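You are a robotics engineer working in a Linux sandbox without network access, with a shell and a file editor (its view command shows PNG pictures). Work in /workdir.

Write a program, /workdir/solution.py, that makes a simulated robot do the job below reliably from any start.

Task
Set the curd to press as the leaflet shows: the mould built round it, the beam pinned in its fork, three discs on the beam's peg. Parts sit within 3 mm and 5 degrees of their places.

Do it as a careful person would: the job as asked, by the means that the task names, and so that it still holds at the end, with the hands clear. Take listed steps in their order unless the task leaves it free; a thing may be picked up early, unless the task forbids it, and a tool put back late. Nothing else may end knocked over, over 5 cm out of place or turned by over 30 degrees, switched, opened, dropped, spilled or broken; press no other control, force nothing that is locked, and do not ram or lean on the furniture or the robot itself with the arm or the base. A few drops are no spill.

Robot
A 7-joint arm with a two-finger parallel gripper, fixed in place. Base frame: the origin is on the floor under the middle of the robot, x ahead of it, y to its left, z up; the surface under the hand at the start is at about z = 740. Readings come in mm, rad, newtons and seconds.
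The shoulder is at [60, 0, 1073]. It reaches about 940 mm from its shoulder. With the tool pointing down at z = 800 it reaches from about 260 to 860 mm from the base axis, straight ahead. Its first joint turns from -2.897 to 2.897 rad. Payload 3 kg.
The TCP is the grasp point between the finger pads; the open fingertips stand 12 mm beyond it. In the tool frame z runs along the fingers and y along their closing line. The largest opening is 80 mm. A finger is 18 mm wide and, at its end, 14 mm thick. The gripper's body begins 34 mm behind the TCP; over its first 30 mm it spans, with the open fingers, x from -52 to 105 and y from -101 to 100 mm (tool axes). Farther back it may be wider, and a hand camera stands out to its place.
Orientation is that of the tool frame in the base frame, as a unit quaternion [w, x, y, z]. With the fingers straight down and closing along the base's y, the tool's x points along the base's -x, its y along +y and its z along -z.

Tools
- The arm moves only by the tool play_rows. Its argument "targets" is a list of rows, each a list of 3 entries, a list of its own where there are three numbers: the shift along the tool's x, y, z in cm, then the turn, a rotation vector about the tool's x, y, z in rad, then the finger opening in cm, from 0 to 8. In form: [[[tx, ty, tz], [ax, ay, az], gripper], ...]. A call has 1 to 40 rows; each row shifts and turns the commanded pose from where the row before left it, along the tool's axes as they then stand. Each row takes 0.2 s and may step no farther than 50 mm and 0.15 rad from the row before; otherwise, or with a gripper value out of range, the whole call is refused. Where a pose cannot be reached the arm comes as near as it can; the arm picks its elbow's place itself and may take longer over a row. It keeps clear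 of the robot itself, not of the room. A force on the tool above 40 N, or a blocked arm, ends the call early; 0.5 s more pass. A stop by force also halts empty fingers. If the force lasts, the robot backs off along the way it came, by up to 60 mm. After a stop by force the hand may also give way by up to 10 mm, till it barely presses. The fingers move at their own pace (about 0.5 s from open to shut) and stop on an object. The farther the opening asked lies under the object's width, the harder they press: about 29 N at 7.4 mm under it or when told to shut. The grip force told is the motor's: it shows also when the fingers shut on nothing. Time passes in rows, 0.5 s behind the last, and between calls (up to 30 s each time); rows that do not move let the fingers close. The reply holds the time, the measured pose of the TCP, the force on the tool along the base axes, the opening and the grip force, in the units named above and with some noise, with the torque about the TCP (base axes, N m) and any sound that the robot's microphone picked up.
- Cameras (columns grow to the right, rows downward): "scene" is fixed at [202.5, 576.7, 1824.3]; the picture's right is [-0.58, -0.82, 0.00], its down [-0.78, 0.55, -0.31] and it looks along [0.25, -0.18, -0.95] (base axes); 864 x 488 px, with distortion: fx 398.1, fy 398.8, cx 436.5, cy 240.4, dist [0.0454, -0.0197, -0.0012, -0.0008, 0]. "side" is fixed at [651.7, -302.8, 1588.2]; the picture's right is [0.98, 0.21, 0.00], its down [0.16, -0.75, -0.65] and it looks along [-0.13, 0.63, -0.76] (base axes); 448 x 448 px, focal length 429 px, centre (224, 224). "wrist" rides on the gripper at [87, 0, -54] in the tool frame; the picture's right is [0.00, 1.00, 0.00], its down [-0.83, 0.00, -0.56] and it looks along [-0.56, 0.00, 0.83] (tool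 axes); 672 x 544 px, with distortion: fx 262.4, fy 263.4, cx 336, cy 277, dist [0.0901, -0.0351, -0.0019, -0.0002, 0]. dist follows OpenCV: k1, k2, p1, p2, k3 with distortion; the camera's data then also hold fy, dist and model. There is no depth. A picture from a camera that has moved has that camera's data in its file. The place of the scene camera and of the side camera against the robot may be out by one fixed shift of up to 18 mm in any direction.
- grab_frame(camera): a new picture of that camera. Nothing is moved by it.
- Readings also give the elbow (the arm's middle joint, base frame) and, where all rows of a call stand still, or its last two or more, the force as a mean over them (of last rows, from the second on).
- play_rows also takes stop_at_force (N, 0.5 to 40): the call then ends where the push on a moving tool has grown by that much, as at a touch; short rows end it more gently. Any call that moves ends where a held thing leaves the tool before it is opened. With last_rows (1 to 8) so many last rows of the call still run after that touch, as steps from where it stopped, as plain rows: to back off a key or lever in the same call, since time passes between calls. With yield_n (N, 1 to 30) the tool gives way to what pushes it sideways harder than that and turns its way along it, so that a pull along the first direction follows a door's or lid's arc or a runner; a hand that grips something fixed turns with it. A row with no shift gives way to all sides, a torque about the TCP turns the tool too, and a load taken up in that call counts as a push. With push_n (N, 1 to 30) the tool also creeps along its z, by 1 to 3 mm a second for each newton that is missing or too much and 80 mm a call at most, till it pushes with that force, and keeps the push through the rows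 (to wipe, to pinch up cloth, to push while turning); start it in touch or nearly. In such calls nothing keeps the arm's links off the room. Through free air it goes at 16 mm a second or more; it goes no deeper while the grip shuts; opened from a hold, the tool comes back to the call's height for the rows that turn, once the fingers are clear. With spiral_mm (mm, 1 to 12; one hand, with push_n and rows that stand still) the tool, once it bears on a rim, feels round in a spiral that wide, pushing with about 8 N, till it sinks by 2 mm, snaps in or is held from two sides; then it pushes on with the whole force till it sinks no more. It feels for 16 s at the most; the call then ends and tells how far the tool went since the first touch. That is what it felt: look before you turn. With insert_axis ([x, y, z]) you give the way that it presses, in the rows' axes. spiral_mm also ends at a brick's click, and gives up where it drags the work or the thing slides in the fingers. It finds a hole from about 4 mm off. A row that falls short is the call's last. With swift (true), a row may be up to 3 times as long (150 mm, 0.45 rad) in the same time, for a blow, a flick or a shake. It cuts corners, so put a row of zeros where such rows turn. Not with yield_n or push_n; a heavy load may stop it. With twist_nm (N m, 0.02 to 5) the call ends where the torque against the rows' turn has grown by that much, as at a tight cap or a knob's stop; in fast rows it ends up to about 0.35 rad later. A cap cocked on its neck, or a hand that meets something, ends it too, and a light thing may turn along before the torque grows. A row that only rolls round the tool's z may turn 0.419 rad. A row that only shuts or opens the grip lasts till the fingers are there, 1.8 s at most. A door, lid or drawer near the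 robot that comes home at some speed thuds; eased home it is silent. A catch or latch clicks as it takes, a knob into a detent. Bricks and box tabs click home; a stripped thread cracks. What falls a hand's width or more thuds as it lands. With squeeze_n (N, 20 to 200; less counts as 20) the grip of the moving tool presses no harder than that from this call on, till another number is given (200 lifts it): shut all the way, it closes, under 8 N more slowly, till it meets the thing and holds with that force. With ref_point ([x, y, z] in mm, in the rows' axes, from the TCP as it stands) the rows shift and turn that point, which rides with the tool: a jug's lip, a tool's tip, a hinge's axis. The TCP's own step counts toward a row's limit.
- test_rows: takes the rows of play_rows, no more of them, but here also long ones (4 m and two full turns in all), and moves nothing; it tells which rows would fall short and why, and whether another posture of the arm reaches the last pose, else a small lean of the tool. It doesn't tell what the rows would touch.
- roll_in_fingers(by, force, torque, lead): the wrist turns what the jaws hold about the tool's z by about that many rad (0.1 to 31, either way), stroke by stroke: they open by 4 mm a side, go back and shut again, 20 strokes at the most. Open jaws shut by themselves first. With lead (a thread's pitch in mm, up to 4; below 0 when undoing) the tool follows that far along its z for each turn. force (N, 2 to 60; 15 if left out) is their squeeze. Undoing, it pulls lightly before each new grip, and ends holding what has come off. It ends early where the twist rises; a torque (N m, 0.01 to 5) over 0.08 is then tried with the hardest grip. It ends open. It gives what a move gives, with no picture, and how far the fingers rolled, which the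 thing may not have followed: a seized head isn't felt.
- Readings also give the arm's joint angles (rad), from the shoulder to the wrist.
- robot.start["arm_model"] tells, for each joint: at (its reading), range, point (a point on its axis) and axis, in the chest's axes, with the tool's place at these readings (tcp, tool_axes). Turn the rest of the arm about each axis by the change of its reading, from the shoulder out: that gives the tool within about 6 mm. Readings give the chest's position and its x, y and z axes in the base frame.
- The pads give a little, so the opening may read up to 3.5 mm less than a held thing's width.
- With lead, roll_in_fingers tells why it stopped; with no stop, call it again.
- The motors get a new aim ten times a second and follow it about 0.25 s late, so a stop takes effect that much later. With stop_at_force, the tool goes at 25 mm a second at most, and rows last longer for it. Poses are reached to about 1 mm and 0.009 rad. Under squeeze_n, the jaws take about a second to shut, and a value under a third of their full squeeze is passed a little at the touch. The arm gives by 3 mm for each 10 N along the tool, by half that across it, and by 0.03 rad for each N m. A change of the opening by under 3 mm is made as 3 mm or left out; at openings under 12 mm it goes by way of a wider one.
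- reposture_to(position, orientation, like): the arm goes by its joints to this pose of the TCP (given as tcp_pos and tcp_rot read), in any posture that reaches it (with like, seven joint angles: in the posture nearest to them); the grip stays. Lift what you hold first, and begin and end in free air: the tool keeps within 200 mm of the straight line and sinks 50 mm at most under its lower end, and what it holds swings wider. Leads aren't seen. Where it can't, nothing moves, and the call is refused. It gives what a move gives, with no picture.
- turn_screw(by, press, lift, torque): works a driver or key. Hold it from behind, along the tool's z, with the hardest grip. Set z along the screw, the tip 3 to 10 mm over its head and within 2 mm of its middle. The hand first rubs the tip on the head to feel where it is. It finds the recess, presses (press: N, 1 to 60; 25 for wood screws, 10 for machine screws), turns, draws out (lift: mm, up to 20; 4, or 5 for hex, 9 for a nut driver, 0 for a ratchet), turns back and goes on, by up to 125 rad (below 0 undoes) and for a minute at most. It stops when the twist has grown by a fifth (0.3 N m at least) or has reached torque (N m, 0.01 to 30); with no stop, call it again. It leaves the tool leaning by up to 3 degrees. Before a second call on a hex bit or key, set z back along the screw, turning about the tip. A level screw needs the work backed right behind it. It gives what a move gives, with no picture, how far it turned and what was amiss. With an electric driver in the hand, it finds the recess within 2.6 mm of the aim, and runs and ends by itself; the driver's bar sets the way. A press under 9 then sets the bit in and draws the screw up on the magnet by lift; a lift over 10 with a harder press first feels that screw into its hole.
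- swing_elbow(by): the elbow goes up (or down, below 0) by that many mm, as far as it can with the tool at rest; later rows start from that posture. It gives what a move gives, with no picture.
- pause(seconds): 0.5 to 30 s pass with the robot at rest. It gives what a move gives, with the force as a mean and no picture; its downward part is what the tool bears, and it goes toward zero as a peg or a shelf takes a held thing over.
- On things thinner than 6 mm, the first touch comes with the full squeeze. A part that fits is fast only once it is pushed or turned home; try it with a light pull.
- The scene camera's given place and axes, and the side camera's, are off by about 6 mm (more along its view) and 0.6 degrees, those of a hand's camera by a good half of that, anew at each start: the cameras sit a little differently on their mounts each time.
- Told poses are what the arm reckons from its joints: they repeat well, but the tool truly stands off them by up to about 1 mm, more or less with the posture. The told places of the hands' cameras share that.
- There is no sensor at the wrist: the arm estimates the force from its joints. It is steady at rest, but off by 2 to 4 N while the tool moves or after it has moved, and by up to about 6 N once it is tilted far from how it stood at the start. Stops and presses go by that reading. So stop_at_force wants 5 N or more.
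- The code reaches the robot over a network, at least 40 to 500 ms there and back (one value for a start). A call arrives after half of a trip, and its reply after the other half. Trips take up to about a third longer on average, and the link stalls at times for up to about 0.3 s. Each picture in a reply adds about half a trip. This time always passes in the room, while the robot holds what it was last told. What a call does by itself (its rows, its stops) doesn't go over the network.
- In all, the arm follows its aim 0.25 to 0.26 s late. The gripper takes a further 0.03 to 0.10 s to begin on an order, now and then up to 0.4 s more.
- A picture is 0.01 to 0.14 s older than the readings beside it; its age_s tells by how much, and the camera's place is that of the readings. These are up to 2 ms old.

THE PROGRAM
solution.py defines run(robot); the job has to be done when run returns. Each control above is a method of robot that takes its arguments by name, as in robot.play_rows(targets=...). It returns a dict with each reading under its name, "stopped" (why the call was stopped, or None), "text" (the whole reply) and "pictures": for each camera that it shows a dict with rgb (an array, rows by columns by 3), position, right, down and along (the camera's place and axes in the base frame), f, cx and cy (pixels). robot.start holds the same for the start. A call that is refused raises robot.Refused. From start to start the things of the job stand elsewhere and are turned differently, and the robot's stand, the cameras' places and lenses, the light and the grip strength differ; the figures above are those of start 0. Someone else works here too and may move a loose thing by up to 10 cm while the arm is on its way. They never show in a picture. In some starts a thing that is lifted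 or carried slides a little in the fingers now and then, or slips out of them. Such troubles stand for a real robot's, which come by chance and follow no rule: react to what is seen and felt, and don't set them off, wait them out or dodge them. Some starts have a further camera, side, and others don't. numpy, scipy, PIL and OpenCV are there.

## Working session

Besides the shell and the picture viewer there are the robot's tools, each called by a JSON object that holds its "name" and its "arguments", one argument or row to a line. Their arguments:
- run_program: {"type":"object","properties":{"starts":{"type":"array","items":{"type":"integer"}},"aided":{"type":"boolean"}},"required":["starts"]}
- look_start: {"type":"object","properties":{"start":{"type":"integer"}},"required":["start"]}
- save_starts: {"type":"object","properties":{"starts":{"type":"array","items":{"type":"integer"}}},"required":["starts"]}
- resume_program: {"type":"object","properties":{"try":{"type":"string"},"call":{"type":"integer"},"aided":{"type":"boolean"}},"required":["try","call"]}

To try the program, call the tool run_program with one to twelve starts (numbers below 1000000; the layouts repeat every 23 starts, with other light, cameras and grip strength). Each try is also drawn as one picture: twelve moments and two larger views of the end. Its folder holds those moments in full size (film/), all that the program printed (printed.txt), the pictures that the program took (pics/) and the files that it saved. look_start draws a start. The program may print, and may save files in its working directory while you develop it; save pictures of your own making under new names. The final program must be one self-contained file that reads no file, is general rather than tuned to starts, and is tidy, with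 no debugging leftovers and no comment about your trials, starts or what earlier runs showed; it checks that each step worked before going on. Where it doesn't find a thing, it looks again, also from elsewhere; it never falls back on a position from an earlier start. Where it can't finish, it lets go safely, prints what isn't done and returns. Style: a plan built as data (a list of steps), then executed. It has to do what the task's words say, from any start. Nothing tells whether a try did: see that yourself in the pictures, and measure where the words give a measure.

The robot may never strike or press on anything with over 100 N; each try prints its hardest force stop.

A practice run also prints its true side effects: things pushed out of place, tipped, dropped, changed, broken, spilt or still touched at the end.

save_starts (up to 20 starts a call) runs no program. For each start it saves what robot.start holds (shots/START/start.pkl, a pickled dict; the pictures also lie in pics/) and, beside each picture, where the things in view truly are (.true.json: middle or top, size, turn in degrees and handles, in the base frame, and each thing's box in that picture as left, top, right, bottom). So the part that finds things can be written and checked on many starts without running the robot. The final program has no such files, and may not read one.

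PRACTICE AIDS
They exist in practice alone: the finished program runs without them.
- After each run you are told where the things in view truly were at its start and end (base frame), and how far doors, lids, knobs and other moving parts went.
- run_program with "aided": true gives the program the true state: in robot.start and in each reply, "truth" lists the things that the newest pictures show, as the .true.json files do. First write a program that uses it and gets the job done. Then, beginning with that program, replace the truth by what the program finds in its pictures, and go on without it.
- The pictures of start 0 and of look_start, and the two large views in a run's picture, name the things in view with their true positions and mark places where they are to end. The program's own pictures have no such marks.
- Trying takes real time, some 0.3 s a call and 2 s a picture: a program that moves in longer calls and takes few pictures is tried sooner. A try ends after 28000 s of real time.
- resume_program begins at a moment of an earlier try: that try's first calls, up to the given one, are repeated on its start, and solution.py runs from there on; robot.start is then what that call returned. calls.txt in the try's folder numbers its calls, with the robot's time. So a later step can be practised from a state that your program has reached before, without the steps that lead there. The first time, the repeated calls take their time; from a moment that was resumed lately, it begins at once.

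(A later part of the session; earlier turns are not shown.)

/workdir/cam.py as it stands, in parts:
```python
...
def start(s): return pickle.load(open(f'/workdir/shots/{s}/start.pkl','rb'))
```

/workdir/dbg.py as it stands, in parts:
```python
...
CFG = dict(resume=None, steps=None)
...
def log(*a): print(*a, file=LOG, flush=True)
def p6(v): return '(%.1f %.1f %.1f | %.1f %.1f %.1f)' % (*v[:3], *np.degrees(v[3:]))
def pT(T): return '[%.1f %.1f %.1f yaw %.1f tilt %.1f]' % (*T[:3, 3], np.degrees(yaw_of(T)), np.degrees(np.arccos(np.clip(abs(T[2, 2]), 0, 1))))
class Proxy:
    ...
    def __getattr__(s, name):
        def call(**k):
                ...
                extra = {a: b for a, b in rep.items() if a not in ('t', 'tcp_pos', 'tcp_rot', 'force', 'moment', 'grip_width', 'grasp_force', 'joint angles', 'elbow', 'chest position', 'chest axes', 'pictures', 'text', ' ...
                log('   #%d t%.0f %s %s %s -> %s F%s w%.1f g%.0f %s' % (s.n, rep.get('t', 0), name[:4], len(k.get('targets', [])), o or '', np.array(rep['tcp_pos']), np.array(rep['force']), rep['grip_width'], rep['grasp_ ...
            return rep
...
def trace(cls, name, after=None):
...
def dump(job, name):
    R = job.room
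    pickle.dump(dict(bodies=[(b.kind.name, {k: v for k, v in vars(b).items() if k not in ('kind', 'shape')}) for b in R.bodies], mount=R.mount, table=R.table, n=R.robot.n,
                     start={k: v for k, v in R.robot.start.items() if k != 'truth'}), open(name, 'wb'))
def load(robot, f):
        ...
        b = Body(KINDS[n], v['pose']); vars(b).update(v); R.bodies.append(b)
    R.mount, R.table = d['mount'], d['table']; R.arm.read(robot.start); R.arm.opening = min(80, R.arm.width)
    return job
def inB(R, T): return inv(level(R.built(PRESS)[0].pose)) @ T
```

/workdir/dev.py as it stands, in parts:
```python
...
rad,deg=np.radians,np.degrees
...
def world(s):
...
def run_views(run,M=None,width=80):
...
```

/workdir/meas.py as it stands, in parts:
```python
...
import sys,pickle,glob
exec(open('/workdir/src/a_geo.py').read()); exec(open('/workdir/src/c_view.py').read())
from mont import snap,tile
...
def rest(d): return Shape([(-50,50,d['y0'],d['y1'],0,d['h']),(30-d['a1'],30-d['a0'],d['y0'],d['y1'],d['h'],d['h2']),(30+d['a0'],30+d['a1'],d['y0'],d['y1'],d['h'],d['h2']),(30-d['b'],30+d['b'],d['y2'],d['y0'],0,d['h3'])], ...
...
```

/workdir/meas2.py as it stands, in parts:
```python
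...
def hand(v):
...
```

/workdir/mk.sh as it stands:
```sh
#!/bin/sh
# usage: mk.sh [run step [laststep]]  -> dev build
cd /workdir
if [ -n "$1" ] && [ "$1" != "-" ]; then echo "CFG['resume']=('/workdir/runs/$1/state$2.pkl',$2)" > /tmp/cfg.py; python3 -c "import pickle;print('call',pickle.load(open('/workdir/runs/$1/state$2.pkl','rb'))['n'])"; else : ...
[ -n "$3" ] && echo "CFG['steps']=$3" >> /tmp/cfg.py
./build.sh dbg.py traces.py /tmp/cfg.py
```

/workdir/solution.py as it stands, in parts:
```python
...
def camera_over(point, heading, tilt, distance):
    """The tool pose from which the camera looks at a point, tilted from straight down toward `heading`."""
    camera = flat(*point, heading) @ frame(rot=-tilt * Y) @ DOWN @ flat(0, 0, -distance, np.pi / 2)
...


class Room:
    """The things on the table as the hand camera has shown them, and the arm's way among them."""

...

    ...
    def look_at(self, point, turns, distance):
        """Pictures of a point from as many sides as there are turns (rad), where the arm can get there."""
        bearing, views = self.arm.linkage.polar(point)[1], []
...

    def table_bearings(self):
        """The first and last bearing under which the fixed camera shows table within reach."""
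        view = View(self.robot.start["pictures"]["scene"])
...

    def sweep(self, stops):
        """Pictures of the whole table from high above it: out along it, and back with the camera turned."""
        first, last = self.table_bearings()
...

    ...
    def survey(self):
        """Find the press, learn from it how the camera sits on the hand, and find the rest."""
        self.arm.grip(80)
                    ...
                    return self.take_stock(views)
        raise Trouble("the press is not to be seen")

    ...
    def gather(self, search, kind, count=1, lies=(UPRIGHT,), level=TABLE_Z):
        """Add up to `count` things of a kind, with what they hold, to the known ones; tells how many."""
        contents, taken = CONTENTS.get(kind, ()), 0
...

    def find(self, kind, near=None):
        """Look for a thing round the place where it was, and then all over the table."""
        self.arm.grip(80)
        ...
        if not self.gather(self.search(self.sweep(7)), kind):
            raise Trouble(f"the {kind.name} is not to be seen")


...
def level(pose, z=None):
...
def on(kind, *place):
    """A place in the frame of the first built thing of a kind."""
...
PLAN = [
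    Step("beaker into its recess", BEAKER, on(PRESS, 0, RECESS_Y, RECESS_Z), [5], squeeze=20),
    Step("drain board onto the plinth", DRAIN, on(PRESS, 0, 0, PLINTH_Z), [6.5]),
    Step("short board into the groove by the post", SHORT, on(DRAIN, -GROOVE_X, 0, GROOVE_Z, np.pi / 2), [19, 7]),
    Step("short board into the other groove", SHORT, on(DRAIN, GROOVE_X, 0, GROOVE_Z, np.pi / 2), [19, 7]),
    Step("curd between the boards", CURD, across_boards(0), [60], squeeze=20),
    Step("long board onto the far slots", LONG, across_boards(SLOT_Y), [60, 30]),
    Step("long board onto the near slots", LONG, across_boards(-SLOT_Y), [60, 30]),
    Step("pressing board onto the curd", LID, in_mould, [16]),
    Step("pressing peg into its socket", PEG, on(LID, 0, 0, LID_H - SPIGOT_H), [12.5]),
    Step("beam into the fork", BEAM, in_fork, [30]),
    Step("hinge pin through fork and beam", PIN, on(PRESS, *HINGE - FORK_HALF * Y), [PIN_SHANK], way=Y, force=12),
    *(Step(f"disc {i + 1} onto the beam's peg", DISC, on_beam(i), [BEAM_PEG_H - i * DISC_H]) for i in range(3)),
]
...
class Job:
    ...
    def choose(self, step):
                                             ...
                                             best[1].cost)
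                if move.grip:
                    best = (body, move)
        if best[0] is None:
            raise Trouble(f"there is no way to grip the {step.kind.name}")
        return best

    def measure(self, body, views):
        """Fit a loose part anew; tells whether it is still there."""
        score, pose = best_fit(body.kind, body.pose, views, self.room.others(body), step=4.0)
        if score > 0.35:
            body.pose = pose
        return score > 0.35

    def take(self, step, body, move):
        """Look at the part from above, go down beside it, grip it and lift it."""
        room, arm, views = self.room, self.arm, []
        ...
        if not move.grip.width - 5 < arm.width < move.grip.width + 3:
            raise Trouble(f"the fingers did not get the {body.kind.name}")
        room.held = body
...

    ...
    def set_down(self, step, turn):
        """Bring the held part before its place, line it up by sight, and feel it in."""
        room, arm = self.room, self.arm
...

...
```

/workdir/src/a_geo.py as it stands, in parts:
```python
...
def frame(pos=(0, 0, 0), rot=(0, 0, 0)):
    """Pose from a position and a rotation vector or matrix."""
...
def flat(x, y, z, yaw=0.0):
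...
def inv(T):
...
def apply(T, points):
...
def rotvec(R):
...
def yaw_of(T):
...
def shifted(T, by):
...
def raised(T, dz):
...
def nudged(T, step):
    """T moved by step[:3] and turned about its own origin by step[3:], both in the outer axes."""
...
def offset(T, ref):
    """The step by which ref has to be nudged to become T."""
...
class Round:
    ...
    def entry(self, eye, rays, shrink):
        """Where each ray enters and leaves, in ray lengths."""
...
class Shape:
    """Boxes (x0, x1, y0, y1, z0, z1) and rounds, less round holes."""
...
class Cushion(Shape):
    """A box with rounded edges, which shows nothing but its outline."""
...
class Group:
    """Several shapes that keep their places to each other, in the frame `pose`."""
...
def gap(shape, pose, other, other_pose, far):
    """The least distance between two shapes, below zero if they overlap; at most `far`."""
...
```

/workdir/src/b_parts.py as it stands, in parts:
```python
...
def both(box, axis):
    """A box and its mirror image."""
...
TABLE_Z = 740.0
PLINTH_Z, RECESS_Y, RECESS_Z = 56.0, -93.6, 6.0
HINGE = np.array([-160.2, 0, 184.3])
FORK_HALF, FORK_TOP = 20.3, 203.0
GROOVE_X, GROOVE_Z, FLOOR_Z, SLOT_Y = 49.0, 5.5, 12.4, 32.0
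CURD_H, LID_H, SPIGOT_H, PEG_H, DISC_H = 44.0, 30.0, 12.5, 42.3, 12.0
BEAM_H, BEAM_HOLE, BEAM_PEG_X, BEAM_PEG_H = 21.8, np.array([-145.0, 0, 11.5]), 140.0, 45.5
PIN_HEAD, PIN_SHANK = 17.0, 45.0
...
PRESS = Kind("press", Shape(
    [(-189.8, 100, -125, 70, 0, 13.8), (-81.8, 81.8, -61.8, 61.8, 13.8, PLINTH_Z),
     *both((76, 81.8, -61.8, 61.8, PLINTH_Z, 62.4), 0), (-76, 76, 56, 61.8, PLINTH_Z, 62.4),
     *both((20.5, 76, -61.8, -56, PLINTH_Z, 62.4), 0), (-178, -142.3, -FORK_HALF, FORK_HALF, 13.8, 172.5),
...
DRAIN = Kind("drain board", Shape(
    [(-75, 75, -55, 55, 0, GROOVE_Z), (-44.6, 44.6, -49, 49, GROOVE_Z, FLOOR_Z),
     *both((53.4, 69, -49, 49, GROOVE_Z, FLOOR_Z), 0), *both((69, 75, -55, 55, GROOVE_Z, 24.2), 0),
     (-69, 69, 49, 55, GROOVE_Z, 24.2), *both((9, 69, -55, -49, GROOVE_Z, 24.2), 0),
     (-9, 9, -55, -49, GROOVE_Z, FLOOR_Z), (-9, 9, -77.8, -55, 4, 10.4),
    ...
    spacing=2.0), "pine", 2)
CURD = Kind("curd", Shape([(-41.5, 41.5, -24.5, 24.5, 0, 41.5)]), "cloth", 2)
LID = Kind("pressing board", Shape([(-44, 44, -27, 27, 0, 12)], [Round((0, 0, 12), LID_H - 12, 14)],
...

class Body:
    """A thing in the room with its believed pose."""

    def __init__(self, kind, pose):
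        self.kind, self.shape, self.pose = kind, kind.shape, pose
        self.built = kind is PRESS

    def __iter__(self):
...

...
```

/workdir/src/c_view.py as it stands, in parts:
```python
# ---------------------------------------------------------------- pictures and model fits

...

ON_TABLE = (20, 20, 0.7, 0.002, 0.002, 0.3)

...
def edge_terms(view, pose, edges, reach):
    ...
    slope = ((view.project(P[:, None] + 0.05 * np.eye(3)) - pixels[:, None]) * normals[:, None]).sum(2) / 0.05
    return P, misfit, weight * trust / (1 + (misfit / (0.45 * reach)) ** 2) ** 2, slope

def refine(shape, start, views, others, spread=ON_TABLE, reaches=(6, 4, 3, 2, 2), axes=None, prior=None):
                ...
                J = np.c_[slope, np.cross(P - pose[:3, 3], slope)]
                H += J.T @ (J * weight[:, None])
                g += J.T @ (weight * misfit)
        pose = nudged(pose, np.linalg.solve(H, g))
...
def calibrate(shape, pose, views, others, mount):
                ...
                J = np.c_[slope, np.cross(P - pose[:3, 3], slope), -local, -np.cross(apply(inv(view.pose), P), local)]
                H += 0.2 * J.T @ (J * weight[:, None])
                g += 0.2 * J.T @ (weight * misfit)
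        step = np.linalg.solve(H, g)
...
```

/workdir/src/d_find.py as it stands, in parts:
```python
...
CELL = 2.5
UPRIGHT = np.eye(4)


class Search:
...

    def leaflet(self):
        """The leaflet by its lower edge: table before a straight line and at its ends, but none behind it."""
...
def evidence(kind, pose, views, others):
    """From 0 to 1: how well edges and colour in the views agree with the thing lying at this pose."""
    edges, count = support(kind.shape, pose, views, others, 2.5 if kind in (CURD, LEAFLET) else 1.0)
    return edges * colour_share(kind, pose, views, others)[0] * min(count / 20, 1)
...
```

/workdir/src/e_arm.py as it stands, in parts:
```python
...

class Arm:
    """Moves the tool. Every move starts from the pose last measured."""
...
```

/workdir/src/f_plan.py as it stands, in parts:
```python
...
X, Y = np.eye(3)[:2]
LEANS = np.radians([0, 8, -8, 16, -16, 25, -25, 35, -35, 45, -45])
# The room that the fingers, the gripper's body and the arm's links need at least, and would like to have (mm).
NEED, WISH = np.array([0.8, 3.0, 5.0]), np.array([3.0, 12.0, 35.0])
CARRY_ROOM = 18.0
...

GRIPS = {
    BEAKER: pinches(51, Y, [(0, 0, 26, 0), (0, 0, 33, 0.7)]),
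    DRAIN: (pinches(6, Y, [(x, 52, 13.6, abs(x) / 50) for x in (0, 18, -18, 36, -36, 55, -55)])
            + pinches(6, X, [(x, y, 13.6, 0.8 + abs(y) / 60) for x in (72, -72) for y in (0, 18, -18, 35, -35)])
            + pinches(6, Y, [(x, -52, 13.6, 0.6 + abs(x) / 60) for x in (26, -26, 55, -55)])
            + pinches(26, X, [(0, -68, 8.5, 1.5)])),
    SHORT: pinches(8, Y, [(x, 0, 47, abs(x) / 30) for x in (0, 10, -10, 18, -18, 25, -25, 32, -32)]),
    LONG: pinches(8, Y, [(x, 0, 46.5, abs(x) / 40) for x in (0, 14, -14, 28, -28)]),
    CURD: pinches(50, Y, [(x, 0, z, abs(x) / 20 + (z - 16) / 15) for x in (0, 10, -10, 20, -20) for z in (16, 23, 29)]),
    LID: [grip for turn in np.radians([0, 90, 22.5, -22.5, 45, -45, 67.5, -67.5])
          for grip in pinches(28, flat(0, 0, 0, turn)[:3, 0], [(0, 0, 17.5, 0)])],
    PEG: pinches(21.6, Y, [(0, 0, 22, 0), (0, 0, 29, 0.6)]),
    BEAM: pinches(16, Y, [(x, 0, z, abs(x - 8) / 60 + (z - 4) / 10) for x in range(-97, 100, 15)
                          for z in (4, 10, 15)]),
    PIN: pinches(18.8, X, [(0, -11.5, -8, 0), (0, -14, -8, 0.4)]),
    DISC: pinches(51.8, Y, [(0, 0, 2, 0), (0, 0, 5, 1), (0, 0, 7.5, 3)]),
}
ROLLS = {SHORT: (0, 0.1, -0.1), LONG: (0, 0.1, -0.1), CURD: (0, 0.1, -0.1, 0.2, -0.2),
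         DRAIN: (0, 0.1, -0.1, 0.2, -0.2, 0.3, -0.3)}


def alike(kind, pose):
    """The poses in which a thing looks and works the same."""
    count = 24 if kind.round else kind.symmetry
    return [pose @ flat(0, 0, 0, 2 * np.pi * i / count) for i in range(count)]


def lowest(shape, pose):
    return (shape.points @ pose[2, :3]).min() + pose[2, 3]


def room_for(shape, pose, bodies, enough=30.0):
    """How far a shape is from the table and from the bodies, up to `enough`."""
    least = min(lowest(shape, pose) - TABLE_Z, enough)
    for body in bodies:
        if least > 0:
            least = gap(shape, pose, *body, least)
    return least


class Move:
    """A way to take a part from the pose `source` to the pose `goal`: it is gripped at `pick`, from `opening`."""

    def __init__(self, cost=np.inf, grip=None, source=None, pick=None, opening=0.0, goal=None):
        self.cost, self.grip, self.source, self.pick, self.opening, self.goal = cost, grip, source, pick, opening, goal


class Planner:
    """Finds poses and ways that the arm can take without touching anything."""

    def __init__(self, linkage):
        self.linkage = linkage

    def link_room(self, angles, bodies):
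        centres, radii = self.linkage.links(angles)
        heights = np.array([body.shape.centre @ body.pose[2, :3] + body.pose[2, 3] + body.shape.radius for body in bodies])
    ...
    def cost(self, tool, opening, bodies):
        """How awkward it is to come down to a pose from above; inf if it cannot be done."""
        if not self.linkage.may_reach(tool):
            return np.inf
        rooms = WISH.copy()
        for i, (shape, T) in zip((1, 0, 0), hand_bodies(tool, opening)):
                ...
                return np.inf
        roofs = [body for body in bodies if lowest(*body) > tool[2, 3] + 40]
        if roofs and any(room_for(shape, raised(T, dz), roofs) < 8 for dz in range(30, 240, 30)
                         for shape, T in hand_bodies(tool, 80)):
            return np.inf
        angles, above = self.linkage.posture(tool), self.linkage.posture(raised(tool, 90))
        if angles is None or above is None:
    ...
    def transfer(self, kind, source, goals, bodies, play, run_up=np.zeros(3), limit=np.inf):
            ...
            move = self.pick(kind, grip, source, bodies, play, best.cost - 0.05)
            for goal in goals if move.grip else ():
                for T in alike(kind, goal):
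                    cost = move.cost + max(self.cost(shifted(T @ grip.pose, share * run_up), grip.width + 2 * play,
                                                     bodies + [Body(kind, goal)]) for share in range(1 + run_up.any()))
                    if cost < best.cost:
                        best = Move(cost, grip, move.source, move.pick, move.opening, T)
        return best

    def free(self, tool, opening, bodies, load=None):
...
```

```bash
cd /workdir && cp -r src /tmp/src_v1 && python3 - <<'E'
def edit(f,*pairs):
    s=open(f).read()
    for a,b in pairs:
        assert s.count(a)==1,(f,a,s.count(a)); s=s.replace(a,b)
    open(f,'w').write(s)
def cut(f,a,b,new):
    s=open(f).read(); i=s.index(a); j=s.index(b,i) if b else len(s); open(f,'w').write(s[:i]+new+s[j:])

edit('src/b_parts.py',
('''    [(-75, 75, -55, 55, 0, GROOVE_Z), (-44.6, 44.6, -49, 49, GROOVE_Z, FLOOR_Z),
     *both((53.4, 69, -49, 49, GROOVE_Z, FLOOR_Z), 0), *both((69, 75, -55, 55, GROOVE_Z, 24.2), 0),
''','''    [(-75, 75, -55, 55, 0, GROOVE_Z), (-44.6, 44.6, -45.4, 45.4, GROOVE_Z, FLOOR_Z),
     *both((53.4, 69, -45.4, 45.4, GROOVE_Z, FLOOR_Z), 0), *both((-69, 69, 45.4, 49, GROOVE_Z, FLOOR_Z), 1),
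     *both((69, 75, -55, 55, GROOVE_Z, 24.2), 0),
'''),
('Shape([(-41.5, 41.5, -24.5, 24.5, 0, 41.5)])','Cushion((-41.9, 41.9, -25, 25, 0.2, 43.3), 5.6)'),
('''    """A thing in the room with its believed pose."""

    def __init__(self, kind, pose):
        self.kind, self.shape, self.pose = kind, kind.shape, pose
        self.built = kind is PRESS
''','''    """A thing in the room with its believed pose. `holder` is the thing that it stands in."""

    def __init__(self, kind, pose, built=False, holder=None):
        self.kind, self.shape, self.pose, self.built, self.holder = kind, kind.shape, pose, built, holder
'''),
('''

class Body:''','''

def lowest(shape, pose):
    return (shape.points @ pose[2, :3]).min() + pose[2, 3]


def lying(kind, *turns):
    """The kind's poses on a level surface at height 0 when it is turned by each of the rotation vectors (degrees)."""
    return [raised(T, -lowest(kind.shape, T)) for T in (frame(rot=np.radians(turn)) for turn in turns)]


# How each part can come to rest. From each of these ways, one turn in the hand leads to the one before it.
UPRIGHT = np.eye(4)
LIES = {
    BEAKER: [UPRIGHT, *lying(BEAKER, (0, 84.5, 0), (0, 180, 0))],
    DRAIN: [UPRIGHT],
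    SHORT: [UPRIGHT, *lying(SHORT, (0, 90, 0), (90, 0, 0))],
    LONG: [UPRIGHT, *lying(LONG, (0, 90, 0), (90, 0, 0))],
    CURD: [UPRIGHT],
    LID: [UPRIGHT],
    PEG: [UPRIGHT, *lying(PEG, (0, 90, 0), (0, 180, 0))],
    BEAM: [UPRIGHT],
    PIN: lying(PIN, (-7.6, 0, 0), (90, 0, 0)),
    DISC: [UPRIGHT],
}


class Body:'''))
edit('src/d_find.py',('UPRIGHT = np.eye(4)\n',''),("2.5 if kind in (CURD, LEAFLET) else 1.0","{CURD: 2.0, LEAFLET: 2.5}.get(kind, 1.0)"))
edit('src/c_view.py',
('ON_TABLE = (20, 20, 0.7, 0.002, 0.002, 0.3)','ON_TABLE = (20, 20, 0.3, 0.002, 0.002, 0.3)\nEDGE_WEIGHT = 0.2  # Neighbouring edge points err together, so each counts for less.'),
('return P, misfit, weight * trust / (1 + (misfit / (0.45 * reach)) ** 2) ** 2, slope','return P, misfit, EDGE_WEIGHT * weight * trust / (1 + (misfit / (0.45 * reach)) ** 2) ** 2, slope'),
('H += 0.2 * J.T @','H += J.T @'),('g += 0.2 * J.T @','g += J.T @'))

cut('src/e_arm.py','class Arm:',None,'''def distance(a, b):
    return np.linalg.norm((a - b)[:3, 3])


class Arm:
    """Moves the tool. `tool` is its measured pose, `aim` the pose that the arm is holding it toward."""

    def __init__(self, robot):
        self.robot, self.linkage = robot, Linkage(robot.start)
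        self.opening, self.held_width = min(robot.start["grip_width"], 80.0), 0.0
        self.read(robot.start)
        self.aim = self.tool

    def read(self, reply):
        w, x, y, z = reply["tcp_rot"]
        self.tool = frame(reply["tcp_pos"], Rotation.from_quat([x, y, z, w]).as_matrix())
        self.width, self.stopped, self.elbow = reply["grip_width"], reply["stopped"], np.array(reply["elbow"])

    def reckon(self, path, in_touch):
        """The aim after a call. Small misses are mostly friction, so only a part of them is believed."""
        if self.stopped and (not in_touch or "measured" in self.stopped):
            return self.tool
        if self.stopped:
            fine = [T for a, b in zip(path, path[1:]) for T in straight(a, b, 0.1)]
            return min(fine, key=lambda T: distance(T, self.tool))
        miss = offset(self.tool, path[-1])
        shares = 0.3 + 0.3 * np.linalg.norm(miss[:3]), 0.2 + 40 * np.linalg.norm(miss[3:])
        return path[-1] if in_touch else nudged(path[-1], miss * np.minimum(np.repeat(shares, 3), 1))

    def play(self, poses, **options):
        """Go through the poses; tells why the arm stopped early, if it did."""
        for i in range(0, len(poses), MAX_ROWS):
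            path = [self.aim] + poses[i:i + MAX_ROWS]
            steps = [inv(a) @ b for a, b in zip(path, path[1:])]
            rows = [[(step[:3, 3] / 10).tolist(), rotvec(step).tolist(), self.opening / 10] for step in steps]
            self.read(self.robot.play_rows(targets=rows, **options))
            self.aim = self.reckon(path, "stop_at_force" in options)
            if self.width < self.held_width - 3.5:
                raise Trouble("it slipped out of the fingers")
            if self.stopped:
                break
        return self.stopped

    def follow(self, poses):
        """Go through free air."""
        if self.play(poses + poses[-1:]):
            raise Trouble(f"the arm stopped on its way ({self.stopped})")

    def move(self, target, pace=20.0, within=1.0):
        """Go straight to a pose through free air, and close in on it."""
        for _ in range(4):
            self.follow(straight(self.aim, target, pace))
            if distance(self.tool, target) < within and np.linalg.norm(offset(self.tool, target)[3:]) < 0.011 * within:
                return
        if distance(self.tool, target) > 2 * within + 2:
            raise Trouble("the arm does not reach its aim")

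    def feel(self, target, near, pace=1.0, force=6.0):
        """Go toward a pose until something is in the way; tells whether the tool came within `near` of it.
        The force reading is rough, so a touch counts only when it is felt twice at the same spot."""
        for _ in range(6):
            before = self.tool
            touched = self.play(straight(self.aim, target, pace), stop_at_force=force)
            if not touched or distance(self.tool, target) < near or distance(self.tool, before) < 0.7:
                break
        return distance(self.tool, target) < near

    def grip(self, opening, **options):
        self.opening, self.held_width = float(np.clip(opening, 0, 80)), 0.0
        self.play([self.aim] * 3, **options)

    def raise_elbow(self):
        """The elbow drifts sideways by itself; bring it back to where the plans expect it."""
        angles = self.linkage.posture(self.tool)
        if angles is not None and np.linalg.norm(self.linkage.forward(angles)[0][3] - self.elbow) > 60:
            self.read(self.robot.swing_elbow(by=200))
            self.aim = self.tool


''')

cut('src/f_plan.py','GRIPS = {','ROLLS =','''GRIPS = {
    BEAKER: (pinches(51, Y, [(0, 0, 26, 0), (0, 0, 33, 0.7)])
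             + pinches(49, Y, [(10, 0, z, 2) for z in (22, 32)], X, STEEP)
             + pinches(46, Y, [(0, 0, 22, 2)], UP, STEEP)),
    DRAIN: (pinches(6, Y, [(x, 52, 13.8, abs(x) / 50) for x in (0, 18, -18, 36, -36, 55, -55)])
            + pinches(6, X, [(x, y, 13.8, 0.8 + abs(y) / 60) for x in (72, -72) for y in (0, 18, -18, 35, -35)])
            + pinches(6, Y, [(x, -52, 13.8, 0.6 + abs(x) / 60) for x in (26, -26, 55, -55)])
            + pinches(26, X, [(0, -68, 8.5, 1.5)])),
    SHORT: (pinches(8, Y, [(x, 0, z, abs(abs(x) - 18) / 40 + (z - 41) / 20)
                           for x in (18, -18, 8, -8, 32, -32) for z in (41, 47)])
            + pinches(8, Y, [(x, 0, 55, 2) for x in (-18, -5)], X, STEEP)
            + pinches(66.2, UP, [(x, -2.4, 33.1, 2) for x in (-18, -5, 5, 18)], -Y, STEEP)),
    LONG: (pinches(8, Y, [(x, 0, 46.5, abs(x) / 20) for x in (0, 14, -14, 28, -28)])
           + pinches(8, Y, [(x, 0, 50, 2) for x in (-36, -25)], X, STEEP)
           + pinches(59.3, UP, [(x, -2.4, 29.65, 2) for x in (-30, -15, 15, 30)], -Y, STEEP)),
    CURD: pinches(50, Y, [(x, 0, z, abs(x) / 20 + (z - 16) / 15) for x in (0, 10, -10, 20, -20) for z in (16, 23, 29)]),
    LID: [grip for turn in np.radians([0, 22.5, -22.5, 45, -45, 67.5, -67.5, 90])
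          for grip in pinches(28, flat(0, 0, 0, turn)[:3, 0], [(0, 0, 15, 0.3 * abs(turn))])],
    PEG: (pinches(21.6, Y, [(0, 0, 22, 0), (0, 0, 29, 0.6)])
          + pinches(21.6, Y, [(8.5, 0, z, 2) for z in (26, 33)], X, STEEP)
          + pinches(21.6, Y, [(0, 0, 26, 2)], UP, STEEP)),
    BEAM: pinches(16, Y, [(x, 0, z, abs(x + 85) / 90 + (z - 4) / 10) for x in range(-100, 100, 15)
                          for z in (4, 10, 15)]),
    PIN: (pinches(18.8, X, [(0, -11.5, -7.5, 0), (0, -14, -7.5, 0.4)])
          + pinches(18.8, X, [(0, -15, 0, 2)], -Y, STEEP)),
    DISC: pinches(53, Y, [(0, 0, 2, 0), (0, 0, 5, 1), (0, 0, 7.5, 3)]),
}
''')
edit('src/f_plan.py',
('''35, -35, 45, -45])
''','''35, -35, 45, -45])
STEEP = np.radians(np.arange(-63, 64, 7))
'''),
('''def lowest(shape, pose):
    return (shape.points @ pose[2, :3]).min() + pose[2, 3]


''',''),
('''        if not self.linkage.may_reach(tool):
            return np.inf
''','''        if tool[2, 2] > -0.3 or abs(tool[2, 1]) > 0.35 or not self.linkage.may_reach(tool):
            return np.inf
'''),
('''        roofs = [body for body in bodies if lowest(*body) > tool[2, 3] + 40]
        if roofs and any(room_for(shape, raised(T, dz), roofs) < 8 for dz in range(30, 240, 30)
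                         for shape, T in hand_bodies(tool, 80)):
            return np.inf
''','''        if way_out(tool, bodies) is None:
            return np.inf
'''),
('''class Move:''','''def way_out(tool, bodies):
    """The direction in which the hand gets past all that overhangs: up or else backward, per mm of height."""
    roofs = [body for body in bodies if lowest(*body) > tool[2, 3] + 40]
    for way in UP, tool[:3, 2] / tool[2, 2]:
        if not roofs or all(room_for(shape, shifted(T, way * height), roofs, 99) > min(8, lowest(shape, T) - TABLE_Z)
                            for height in range(20, 260, 25) for shape, T in hand_bodies(tool, 80)):
            return way
    return None


class Move:'''),
('''            for goal in goals if move.grip else ():
                for T in alike(kind, goal):
                    cost = move.cost + max(self.cost(shifted(T @ grip.pose, share * run_up), grip.width + 2 * play,
                                                     bodies + [Body(kind, goal)]) for share in range(1 + run_up.any()))
                    if cost < best.cost:
                        best = Move(cost, grip, move.source, move.pick, move.opening, T)
        return best
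''','''            if move.grip:
                cost, goal = self.put(kind, grip, goals, bodies, play, run_up)
                if move.cost + cost < best.cost:
                    best = Move(move.cost + cost, grip, move.source, move.pick, move.opening, goal)
        return best

    def put(self, kind, grip, goals, bodies, play, run_up=np.zeros(3)):
        """(cost, pose) of the goal at which a part held in the grip is left most easily."""
        return min(((max(self.cost(shifted(T @ grip.pose, share * run_up), min(grip.width + 2 * play, 80),
                                   bodies + [Body(kind, goal)]) for share in range(1 + run_up.any())), T)
                    for goal in goals for T in alike(kind, goal)), key=lambda pair: pair[0], default=(np.inf, None))
'''))
s=open('src/f_plan.py').read()
s=s.replace('''        if not roofs or all(room_for(shape, shifted(T, way * height), roofs, 99) > min(8, lowest(shape, T) - TABLE_Z)
                            for height in range(20, 260, 25) for shape, T in hand_bodies(tool, 80)):
''','''        if all(gap(shape, shifted(T, way * height), *roof, 9) > 8
               for roof in roofs for height in range(20, 260, 25) for shape, T in hand_bodies(tool, 80)):
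''')
open('src/f_plan.py','w').write(s)
E
cat > src/g_room.py <<'E'
# ---------------------------------------------------------------- what is where

KIT = ((BEAM, 1), (DRAIN, 1), (RACK, 1), (REST, 1), (LID, 1), (CURD, 1), (BEAKER, 1), (DISC, 3), (PEG, 1))
FOUND = {CURD: 0.6, BEAKER: 0.3, DISC: 0.55, BEAM: 0.52}
ANCHOR = (1.0, 1.0, 0.7, 0.003, 0.003, 0.003)


def found(kind, score):
    return score > FOUND.get(kind, 0.42)


def camera_over(point, heading, tilt, away):
    """The tool pose from which the camera looks at a point, tilted from straight down toward `heading`."""
    camera = flat(*point, heading) @ frame(rot=-tilt * Y) @ DOWN @ flat(0, 0, -away, np.pi / 2)
    return camera @ inv(CAMERA)


def without(bodies, *some):
    return [body for body in bodies if body not in some]


def built_from(kind, bodies):
    """The built thing of a kind, and all that was built after it."""
    built = [body for body in bodies if body.built]
    return built[[body.kind for body in built].index(kind):]


class Room:
    """The things on the table as the hand camera has shown them, and the arm's way among them."""

    def __init__(self, robot):
        self.robot, self.arm = robot, Arm(robot)
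        self.planner = Planner(self.arm.linkage)
        self.bodies, self.mount, self.table, self.rim = [], np.eye(4), None, None
        self.held, self.in_hand, self.skew = None, np.eye(4), np.eye(4)

    def others(self, *bodies):
        return without(self.bodies, *bodies)

    def travel(self, target):
        load = self.held and (self.held.shape, self.in_hand)
        self.arm.follow(self.planner.route(self.arm.aim, target, self.arm.opening, self.others(self.held), load))
        self.arm.raise_elbow()
        if distance(self.arm.tool, target) > 3:
            self.arm.move(target, within=3.0)

    def look(self):
        picture = self.robot.grab_frame(camera="wrist")["pictures"]["wrist"]
        view = View(picture, self.arm.width, self.mount, self.table)
        self.skew = np.eye(4)
        if self.held:
            self.held.pose = view.tool @ self.in_hand
        return view

    def anchor(self, view, base):
        """Correct a view by all that is built, and then by the base kind and what is built on that."""
        for kind in dict.fromkeys((PRESS, base)):
            parts = built_from(kind, self.bodies)
            pose = parts[0].pose
            skew = pose @ inv(refine(Group(parts, pose), pose, [view], self.others(*parts), ANCHOR, (4, 3, 2, 2)))
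            view.correct(skew)
            self.skew = skew @ self.skew
        if self.held:
            self.held.pose = view.tool @ self.in_hand
        return view

    def look_at(self, point, turns, away, tilts=(0.45, 0.2, 0.7, 0.0, -0.25, 0.9)):
        """Pictures of a point from as many sides as there are turns (rad), where the arm can get there."""
        bearing, views = self.arm.linkage.polar(point)[1], []
        for turn in turns:
            poses = (camera_over(point, bearing + turn, tilt, away + more) for more in (0, 40, 80, 140) for tilt in tilts)
            pose = next((T for T in poses if self.planner.free(T, self.arm.opening, self.bodies)
                         and way_out(T, self.bodies) is UP), None)
            if pose is not None:
                self.travel(pose)
                views.append(self.look())
        return views

    def table_bearings(self):
        """The first and last bearing under which the fixed camera shows table within reach."""
        view = View(self.robot.start["pictures"]["scene"])
        view.table = table_colour([view])
        bearings = np.radians(np.arange(-150, 151, 2))
        pixels = view.project(np.array([[self.arm.linkage.join(np.r_[r, bearing, TABLE_Z, 0, 0, 0, 0])[:3, 3]
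                                         for r in range(250, 860, 20)] for bearing in bearings]))
        shown = bearings[((view.sample(pixels, view.colour("table")) > 0.5) & view.inside(pixels)).sum(1) > 2]
        return (shown[0], shown[-1]) if len(shown) > 20 else (bearings[30], bearings[-30])

    def sweep(self, stops):
        """Pictures of the whole table from high above it: out along it, and back with the camera turned."""
        first, last = self.table_bearings()
        bearings = np.linspace(first + 0.2, last - 0.2, stops)
        if self.arm.linkage.polar(self.arm.tool[:3, 3])[1] > bearings.mean():
            bearings = bearings[::-1]
        views = []
        for radius, turn, tilt, order in ((645, 0, 0.3, 1), (620, np.pi / 2, 0, -1)):
            for bearing in bearings[::order]:
                point = self.arm.linkage.join(np.r_[radius, bearing, TABLE_Z, 0, 0, 0, 0])[:3, 3]
                self.travel(camera_over(point, bearing + turn, tilt, 400 / np.cos(tilt)))
                views.append(self.look())
        return views

    def search(self, views, centre=None, reach=0):
        eyes = np.array([view.eye[:2] for view in views])
        low, high = (eyes.min(0) - 450, eyes.max(0) + 450) if centre is None else (centre - reach, centre + reach)
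        return Search(views, (*low[:2], *high[:2]), self.bodies)

    def survey(self):
        """Find the press, learn from it how the camera sits on the hand, and find the rest."""
        self.arm.grip(80)
        views = []
        for stops in (5, 8):
            views += self.sweep(stops)
            self.table = table_colour(views)
            for view in views:
                view.table = self.table
            for _, pose in self.search(views).candidates(PRESS, number=2):
                pose, self.mount = calibrate(PRESS.shape, pose, views, [], np.eye(4))
                if evidence(PRESS, pose, views, []) > 0.6:
                    self.bodies.append(Body(PRESS, pose, built=True))
                    return self.take_stock(views)
        raise Trouble("the press is not to be seen")

    def take_stock(self, views):
        press = self.bodies[0]
        self.bodies += [Body(LEAFLET, pose) for score, pose in self.search(views).leaflet()[:1] if score > 0.55]
        views += self.look_at(apply(press.pose, (-40, -20, PLINTH_Z)), (2.9, 1.5, 0, -1.3), 270)
        search = self.search(views)
        missing = [kind for kind, count in KIT
                   for _ in range(count - self.gather(search, kind, count, contents=CONTENTS.get(kind, ())))]
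        self.rim = search.table_rim()
        press.pose, self.mount = calibrate(PRESS.shape, press.pose, views, self.others(press), self.mount)
        for kind in missing:
            self.find(kind, contents=CONTENTS.get(kind, ()))

    def gather(self, search, kind, count=1, lies=(UPRIGHT,), contents=()):
        """Add up to `count` things of a kind, with what they hold, to the known ones; tells how many."""
        fits, taken = search.candidates(kind, lies, TABLE_Z, count + 2, contents), 0
        if not contents:
            fits = sorted((search.polish(kind, pose) for score, pose in fits if score > 0.25), key=lambda fit: -fit[0])
        for score, pose in fits:
            apart = all(distance(pose, body.pose) > 15 for body in self.bodies if body.kind is kind)
            if taken < count and apart and found(kind, score):
                taken += 1
                holder = Body(kind, pose)
                for body in [holder] + [Body(member, pose @ T, holder=holder) for member, T in contents]:
                    self.bodies.append(body)
                    search.add(body)
        return taken

    def find(self, kind, near=None, contents=()):
        """Look for a thing round the place where it was, and then all over the table."""
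        lies = LIES.get(kind, [UPRIGHT])
        if near is not None:
            point = np.r_[near[:2], TABLE_Z]
            search = self.search(self.look_at(point, (0, 1.5, -1.2), 340), point, 150 + kind.shape.radius)
            if self.gather(search, kind, 1, lies, contents):
                return
        if not self.gather(self.search(self.sweep(7)), kind, 1, lies, contents):
            raise Trouble(f"the {kind.name} is not to be seen")

    def free_spots(self, radius, bodies, near):
        """The three handiest places on the table where a thing of that radius leaves room for the hand."""
        low, high = self.rim.min(0), self.rim.max(0)
        spots = np.array([(x, y, TABLE_Z) for x in np.arange(low[0], high[0], 15) for y in np.arange(low[1], high[1], 15)
                          if cv2.pointPolygonTest(self.rim, (float(x), float(y)), True) > radius + 10])
        spare = np.min([shape.depth(apply(inv(T), spots + height * UP), solid=True) - radius - 0.4 * height
                        for shape, T in bodies for height in (5, 50, 190)], 0)
        reach = np.array([self.arm.linkage.polar(spot)[0] for spot in spots])
        worth = np.minimum(spare, 50) - 0.25 * np.maximum(np.abs(reach - 550) - 70, 0)
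        worth -= 0.02 * np.linalg.norm(spots - near, axis=1)
        worth[spare < 8] = -np.inf
        chosen = []
        while len(chosen) < 3 and np.isfinite(worth).any():
            chosen.append(spots[worth.argmax()])
            worth[np.linalg.norm(spots - chosen[-1], axis=1) < 70] = -np.inf
        return chosen


E
python3 - <<'E'
s=open('/workdir/src/d_find.py').read()
s=s.replace('''    def leaflet(self):''','''    def table_rim(self):
        """The outline of the table top."""
        bare = cv2.erode(np.uint8(self.plan_view("table", [TABLE_Z]) > 0.7), np.ones((3, 3), np.uint8))
        _, labels, stats, _ = cv2.connectedComponentsWithStats(bare)
        largest = labels == 1 + stats[1:, cv2.CC_STAT_AREA].argmax()
        return cv2.convexHull(np.float32(self.grid[largest]))[:, 0]

    def leaflet(self):''')
open('/workdir/src/d_find.py','w').write(s)
E
cat > src/h_job.py <<'E'
# ---------------------------------------------------------------- the plan


class Leg:
    """A stretch of a part's way in. It ends `height` mm before the part's place, with the end by the fingers
    dipped by `dip` (rad) and the part shifted toward that end by `shift`. Where a rim is in the way, spots
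    `grid` mm apart are tried round it. A leg with `snug` ends at a touch, and later legs keep to that spot."""

    def __init__(self, height, grid=(9, 9), dip=0.0, shift=0.0, snug=False, force=6.0):
        self.height, self.grid, self.dip, self.shift, self.snug, self.force = height, grid, dip, shift, snug, force

    def spots(self):
        steps = [np.arange(-int(3.3 / step), int(3.3 / step) + 1) * step for step in self.grid]
        spots = sorted(np.stack(np.meshgrid(*steps), -1).reshape(-1, 2), key=np.linalg.norm)
        return spots[1:5] + spots[:21] if len(spots) > 1 else []


class Step:
    """Bring a part of a kind to the pose `at` in the frame of the built thing of the kind `base`.
    It comes in against the z of `axes` from `rim` mm away, by its legs."""

    def __init__(self, text, kind, base, at, rim, legs, axes=UPRIGHT, tight=False, tolerance=2.3):
        self.text, self.kind, self.base, self.at, self.rim, self.legs = text, kind, base, at, rim, legs
        self.axes, self.tight, self.tolerance = axes, tight, tolerance

    def place(self, bodies):
        return built_from(self.base, bodies)[0].pose @ self.at


HOME = -3.5
CORNER_FIRST = [Leg(7, (2.5, 0.5), 0.09, -1.8), Leg(7, dip=0.09, shift=3.5, snug=True), Leg(2.9), Leg(HOME)]
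SLOT_BY_SLOT = [Leg(50, (9, 0.55), 0.06, 2), Leg(37, dip=0.06), Leg(22, (0.5, 9), 0.06), Leg(18), Leg(HOME)]
PLAN = [
    Step("beaker into its recess", BEAKER, PRESS, flat(0, RECESS_Y, RECESS_Z), 8, [Leg(HOME, (1.6, 1.6))]),
    Step("drain board onto the plinth", DRAIN, PRESS, flat(0, 0, PLINTH_Z), 7, [Leg(HOME, (1.1, 1.1))]),
    *(Step(f"short board into the {side} groove", SHORT, DRAIN, flat(x, 0, GROOVE_Z, np.pi / 2), 21, CORNER_FIRST,
           tight=True) for side, x in (("inner", -GROOVE_X), ("outer", GROOVE_X))),
    Step("curd between the boards", CURD, DRAIN, flat(0, 0, FLOOR_Z), 60, [Leg(HOME, (1.5, 9))]),
    *(Step(f"long board onto the {side} slots", LONG, DRAIN, flat(0, y, FLOOR_Z), 62, SLOT_BY_SLOT, tight=True)
      for side, y in (("far", SLOT_Y), ("near", -SLOT_Y))),
    Step("pressing board onto the curd", LID, DRAIN, flat(0, 0, FLOOR_Z + CURD_H), 16, [Leg(HOME, (1.0, 1.0))]),
    Step("pressing peg into its socket", PEG, LID, flat(0, 0, LID_H - SPIGOT_H), 13, [Leg(HOME, (1.4, 1.4))],
         tight=True),
    Step("beam into the fork", BEAM, PRESS, frame(HINGE - BEAM_HOLE), 31, [Leg(20, (9, 0.7)), Leg(-1)], tolerance=1.7),
    Step("hinge pin through fork and beam", PIN, PRESS, frame(HINGE - FORK_HALF * Y), PIN_SHANK,
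         [Leg(22, (1.5, 1.5), force=12), Leg(-5, force=26)], axes=frame(rot=np.pi / 2 * X), tight=True),
    *(Step(f"disc {i + 1} onto the beam's peg", DISC, BEAM, flat(BEAM_PEG_X, 0, BEAM_H + i * DISC_H),
           BEAM_PEG_H - i * DISC_H, [Leg(HOME, (1.5, 1.5))], tight=True, tolerance=3.5) for i in range(3)),
]
PARK = Step("onto the table", None, PRESS, UPRIGHT, 6, [Leg(HOME)])


# ---------------------------------------------------------------- carrying it out

PLAY = 5.0  # The fingers open by this much on each side of a part.
GENTLE = (BEAKER, CURD)
AWKWARD = 4.0
IN_HAND, SLID = (0.5, 0.5, 0.5, 0.004, 0.004, 0.004), (5.0, 0.5, 5.0, 0.004, 0.15, 0.004)
IN_PLACE = (3.0, 3.0, 2.0, 0.03, 0.03, 0.04)


def lie_of(body):
    """The index of the lie that a part is nearest to."""
    return int(np.argmax([max(T[2, :3] @ lie[2, :3] for T in alike(body.kind, body.pose)) for lie in LIES[body.kind]]))


class Job:
    """Carries out steps. `part` is the thing being worked on."""

    def __init__(self, robot):
        self.room, self.part = Room(robot), None
        self.arm, self.planner = self.room.arm, self.room.planner

    def direct(self, step, bodies):
        """The part and the move that take a step most easily; the move has no grip if none does."""
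        goal, options = step.place(bodies), []
        run_up = (goal @ step.axes)[:3, 2] * step.rim * (step.axes is not UPRIGHT)
        for body in bodies:
            if body.kind is step.kind and not body.built:
                limit = min((move.cost for _, move in options), default=np.inf)
                options.append((body, self.planner.transfer(body.kind, body.pose, [goal], without(bodies, body), PLAY,
                                                            run_up, limit)))
        return min(options, key=lambda option: (option[1].grip is None, option[1].cost))

    def parking(self, body, lie):
        """Poses on free parts of the table in which a part can wait."""
        bodies = self.room.others(body)
        bodies += [Body(BEAM, bodies[0].pose @ frame(HINGE - BEAM_HOLE))]
        radius = np.linalg.norm(apply(lie, body.shape.points - body.shape.centre)[:, :2] - lie[:2, 3], axis=1).max()
        centred = shifted(lie, -apply(lie, body.shape.centre) * (1, 1, 0))
        turns = np.linspace(0, 2 * np.pi, 1 if body.kind.round and abs(lie[2, 2]) > 0.99 else 12, endpoint=False)
        return [flat(*spot, turn) @ centred for spot in self.room.free_spots(radius, bodies, body.middle) for turn in turns]

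    def detour(self, body, limit=np.inf):
        """The best move of a part to a handy place on the table, turned toward upright."""
        goals = self.parking(body, LIES[body.kind][max(lie_of(body) - 1, 0)])
        return self.planner.transfer(body.kind, body.pose, goals, self.room.others(body), PLAY, limit=limit)

    def in_the_way(self):
        """Parts that the growing press would make hard to get at, with how hard."""
        future = {Body(body.kind, body.pose, body.built): body for body in self.room.bodies}
        bodies, hard = list(future), []
        for step in PLAN:
            body, move = self.direct(step, bodies)
            if move.cost > AWKWARD:
                hard.append((future[body], move.cost))
            bodies = without(bodies, body) + [Body(body.kind, step.place(bodies), built=True)]
        return hard

    def measure(self, body, views):
        """Fit a loose part anew, provided that the newest picture still shows it there."""
        others = self.room.others(body)
        score, pose = best_fit(body.kind, body.pose, views[-1:], others, step=4.0)
        if score < 0.45:
            raise Trouble(f"the {body.kind.name} is not where it was")
        same = [view for view in views if evidence(body.kind, pose, [view], others) > 0.7 * score]
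        body.pose = refine(body.shape, pose, same, others, reaches=(3, 2, 2), prior=body.pose)

    def take(self, body, move):
        """Look at the part from above, go down beside it, grip it and lift it."""
        room, arm, views = self.room, self.arm, []
        self.part, body.pose, hold = body, move.source, inv(move.source) @ move.pick
        way = way_out(move.pick, room.bodies)
        P = apply(body.pose, body.shape.points) - move.pick[:3, 3]
        over = max(P[np.linalg.norm(P[:, :2], axis=1) < 55, 2].max() + 24, 20)
        room.travel(shifted(move.pick, way * (over + 60 if way is UP else 250)))
        arm.grip(move.opening)
        for height in (over + 60, over):
            arm.move(shifted(body.pose @ hold, way * height), within=2.0)
            views.append(room.look())
            self.measure(body, views)
        target = body.pose @ hold
        arm.move(shifted(target, way * (over - 6)))
        if not arm.feel(target, 3.0, pace=3.0, force=7.0):
            raise Trouble(f"the fingers met something beside the {body.kind.name}")
        arm.grip(0, squeeze_n=20 if body.kind in GENTLE else 200)
        if not move.grip.width - 4 < arm.width < move.grip.width + 3:
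            raise Trouble(f"the fingers did not get the {body.kind.name}")
        room.held, body.holder, arm.held_width = body, None, arm.width
        room.in_hand = frame((inv(arm.tool) @ target)[:3, 3] * (1, 0, 1)) @ inv(move.grip.pose)
        arm.move(raised(arm.aim, 20), pace=5, within=3.0)
        if way is not UP:
            arm.move(shifted(arm.aim, way * 230), within=3.0)

    def check_hand(self, view):
        """See how the part sits between the fingers: as it was taken, or slid."""
        room, body = self.room, self.room.held
        others = room.others(body)
        pose = refine(body.shape, body.pose, [view], others, IN_HAND, (3, 2, 2), view.tool)
        score, slid = best_fit(body.kind, body.pose, [view], others, SLID, view.tool, 4.0)
        if (np.abs(apply(slid, body.shape.bounds) - apply(pose, body.shape.bounds)).max() > 2
                and score > evidence(body.kind, pose, [view], others) + 0.04):
            pose = slid
        body.pose, room.in_hand = pose, inv(view.tool) @ pose

    def set_down(self, step, entry, goal):
        """Bring the held part before its place, line it up by sight, and feel it in."""
        room, arm, seat = self.room, self.arm, inv(entry) @ goal
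        end = 1 if (seat @ inv(room.in_hand))[0, 3] >= 0 else -1

        def tool_at(leg, height, aside):
            motion = frame((end * leg.shift + aside[0], aside[1], height), end * leg.dip * Y)
            return inv(room.skew) @ entry @ motion @ seat @ inv(room.in_hand)

        def position():
            return (inv(entry) @ room.skew @ arm.tool @ room.in_hand @ inv(seat))[:3, 3]

        def go_in():
            aside = np.zeros(2)
            for leg in step.legs:
                near = 1.8 - min(leg.height, 0)
                spots, centre, depth = [], aside, np.inf
                while not arm.feel(tool_at(leg, leg.height, aside), near, force=leg.force) and not leg.snug:
                    if position()[2] < depth - 2.5:
                        spots, centre, depth = leg.spots(), aside, position()[2]
                    if not spots:
                        return False
                    aside, above = centre + spots.pop(0), position()[2] + 2.5
                    arm.follow([shifted(arm.aim, 2.5 * entry[:3, 2]), tool_at(leg, above, aside)])
                if leg.snug:
                    aside = np.r_[position()[0] + 0.2 * end, aside[1]]
            return True

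        room.skew = np.eye(4)
        room.travel(raised(tool_at(step.legs[0], step.rim + 10, (0, 0)), 15))
        for _ in range(3):
            for height in (10, 7, 7):
                arm.move(tool_at(step.legs[0], step.rim + height, (0, 0)))
                view = room.look()
                self.check_hand(view if step is PARK else room.anchor(view, step.base))
                if distance(arm.tool, tool_at(step.legs[0], step.rim + height, (0, 0))) < 1.5:
                    break
            arm.move(tool_at(step.legs[0], step.rim + 4, (0, 0)), within=0.6)
            if go_in():
                return
            arm.move(shifted(arm.aim, (step.rim + 10 - position()[2]) * entry[:3, 2]), pace=3, within=3.0)
        raise Trouble(f"the {room.held.kind.name} does not go in")

    def let_go(self):
        room, arm, body = self.room, self.arm, self.room.held
        body.pose, room.held = room.skew @ arm.tool @ room.in_hand, None
        arm.grip(arm.width + 2 * PLAY + 1)
        self.rise()

    def rise(self):
        """Take the empty hand up until it has room to open, and open it."""
        arm, bodies = self.arm, self.room.bodies
        way = way_out(arm.tool, bodies)
        poses = [shifted(arm.aim, height * (UP if way is None else way)) for height in range(40, 300, 15)]
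        clear = (T for T in poses if self.planner.free(T, 80, bodies) and way_out(T, bodies) is UP)
        arm.move(next(clear, poses[1]), pace=7, within=3.0)
        arm.grip(80)

    def inspect(self, step, body, goal):
        """Measure the part where it has been left, and count it as built if that is its place."""
        room, spot = self.room, (body.shape.centre, BEAM_HOLE)[body.kind is BEAM]
        views = []
        for turns in ((), (1.5, 0), (-1.3, 2.9)):
            views += room.look_at(apply(goal, spot), turns, 190, (0.7, 0.45, 0.9, 0.2)) if turns else [room.look()]
            if not turns:
                continue
            for view in views:
                room.anchor(view, step.base)
            score, pose = max((best_fit(body.kind, T, views, room.others(body), IN_PLACE, step=3.0)
                               for T in (goal, body.pose)), key=lambda fit: fit[0])
            miss = np.r_[apply(pose, spot) - apply(goal, spot), offset(pose, goal)[3:]]
            self.seen = score, miss
            if score > 0.5 and np.linalg.norm(miss[:3]) < step.tolerance and np.linalg.norm(miss[3:]) < 0.06:
                body.pose = goal if step.tight else nudged(goal, offset(pose, goal) * (1, 1, 0, 0, 0, 1))
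                body.built, room.bodies = True, room.others(body) + [body]
                return True
        if score < 0.5:
            raise Trouble(f"the {body.kind.name} is not in its place")
        body.pose = pose
        return False

    def park(self, goal):
        self.set_down(PARK, flat(*goal[:2, 3], TABLE_Z), goal)
        self.let_go()

    def attempt(self, step):
        """Take the step, or bring its part to where that is easier; tells whether the step is done."""
        room = self.room
        body, move = self.direct(step, room.bodies)
        detour = self.detour(body, move.cost - 2) if move.cost > AWKWARD + 2 else Move()
        if detour.grip:
            self.take(body, detour)
            self.park(detour.goal)
            return False
        if not move.grip:
            raise Trouble(f"there is no way to grip the {step.kind.name}")
        self.take(body, move)
        self.set_down(step, step.place(room.bodies) @ step.axes, move.goal)
        self.let_go()
        return self.inspect(step, body, move.goal)

    def recover(self):
        """After trouble: put down what is still held, or else find the part again."""
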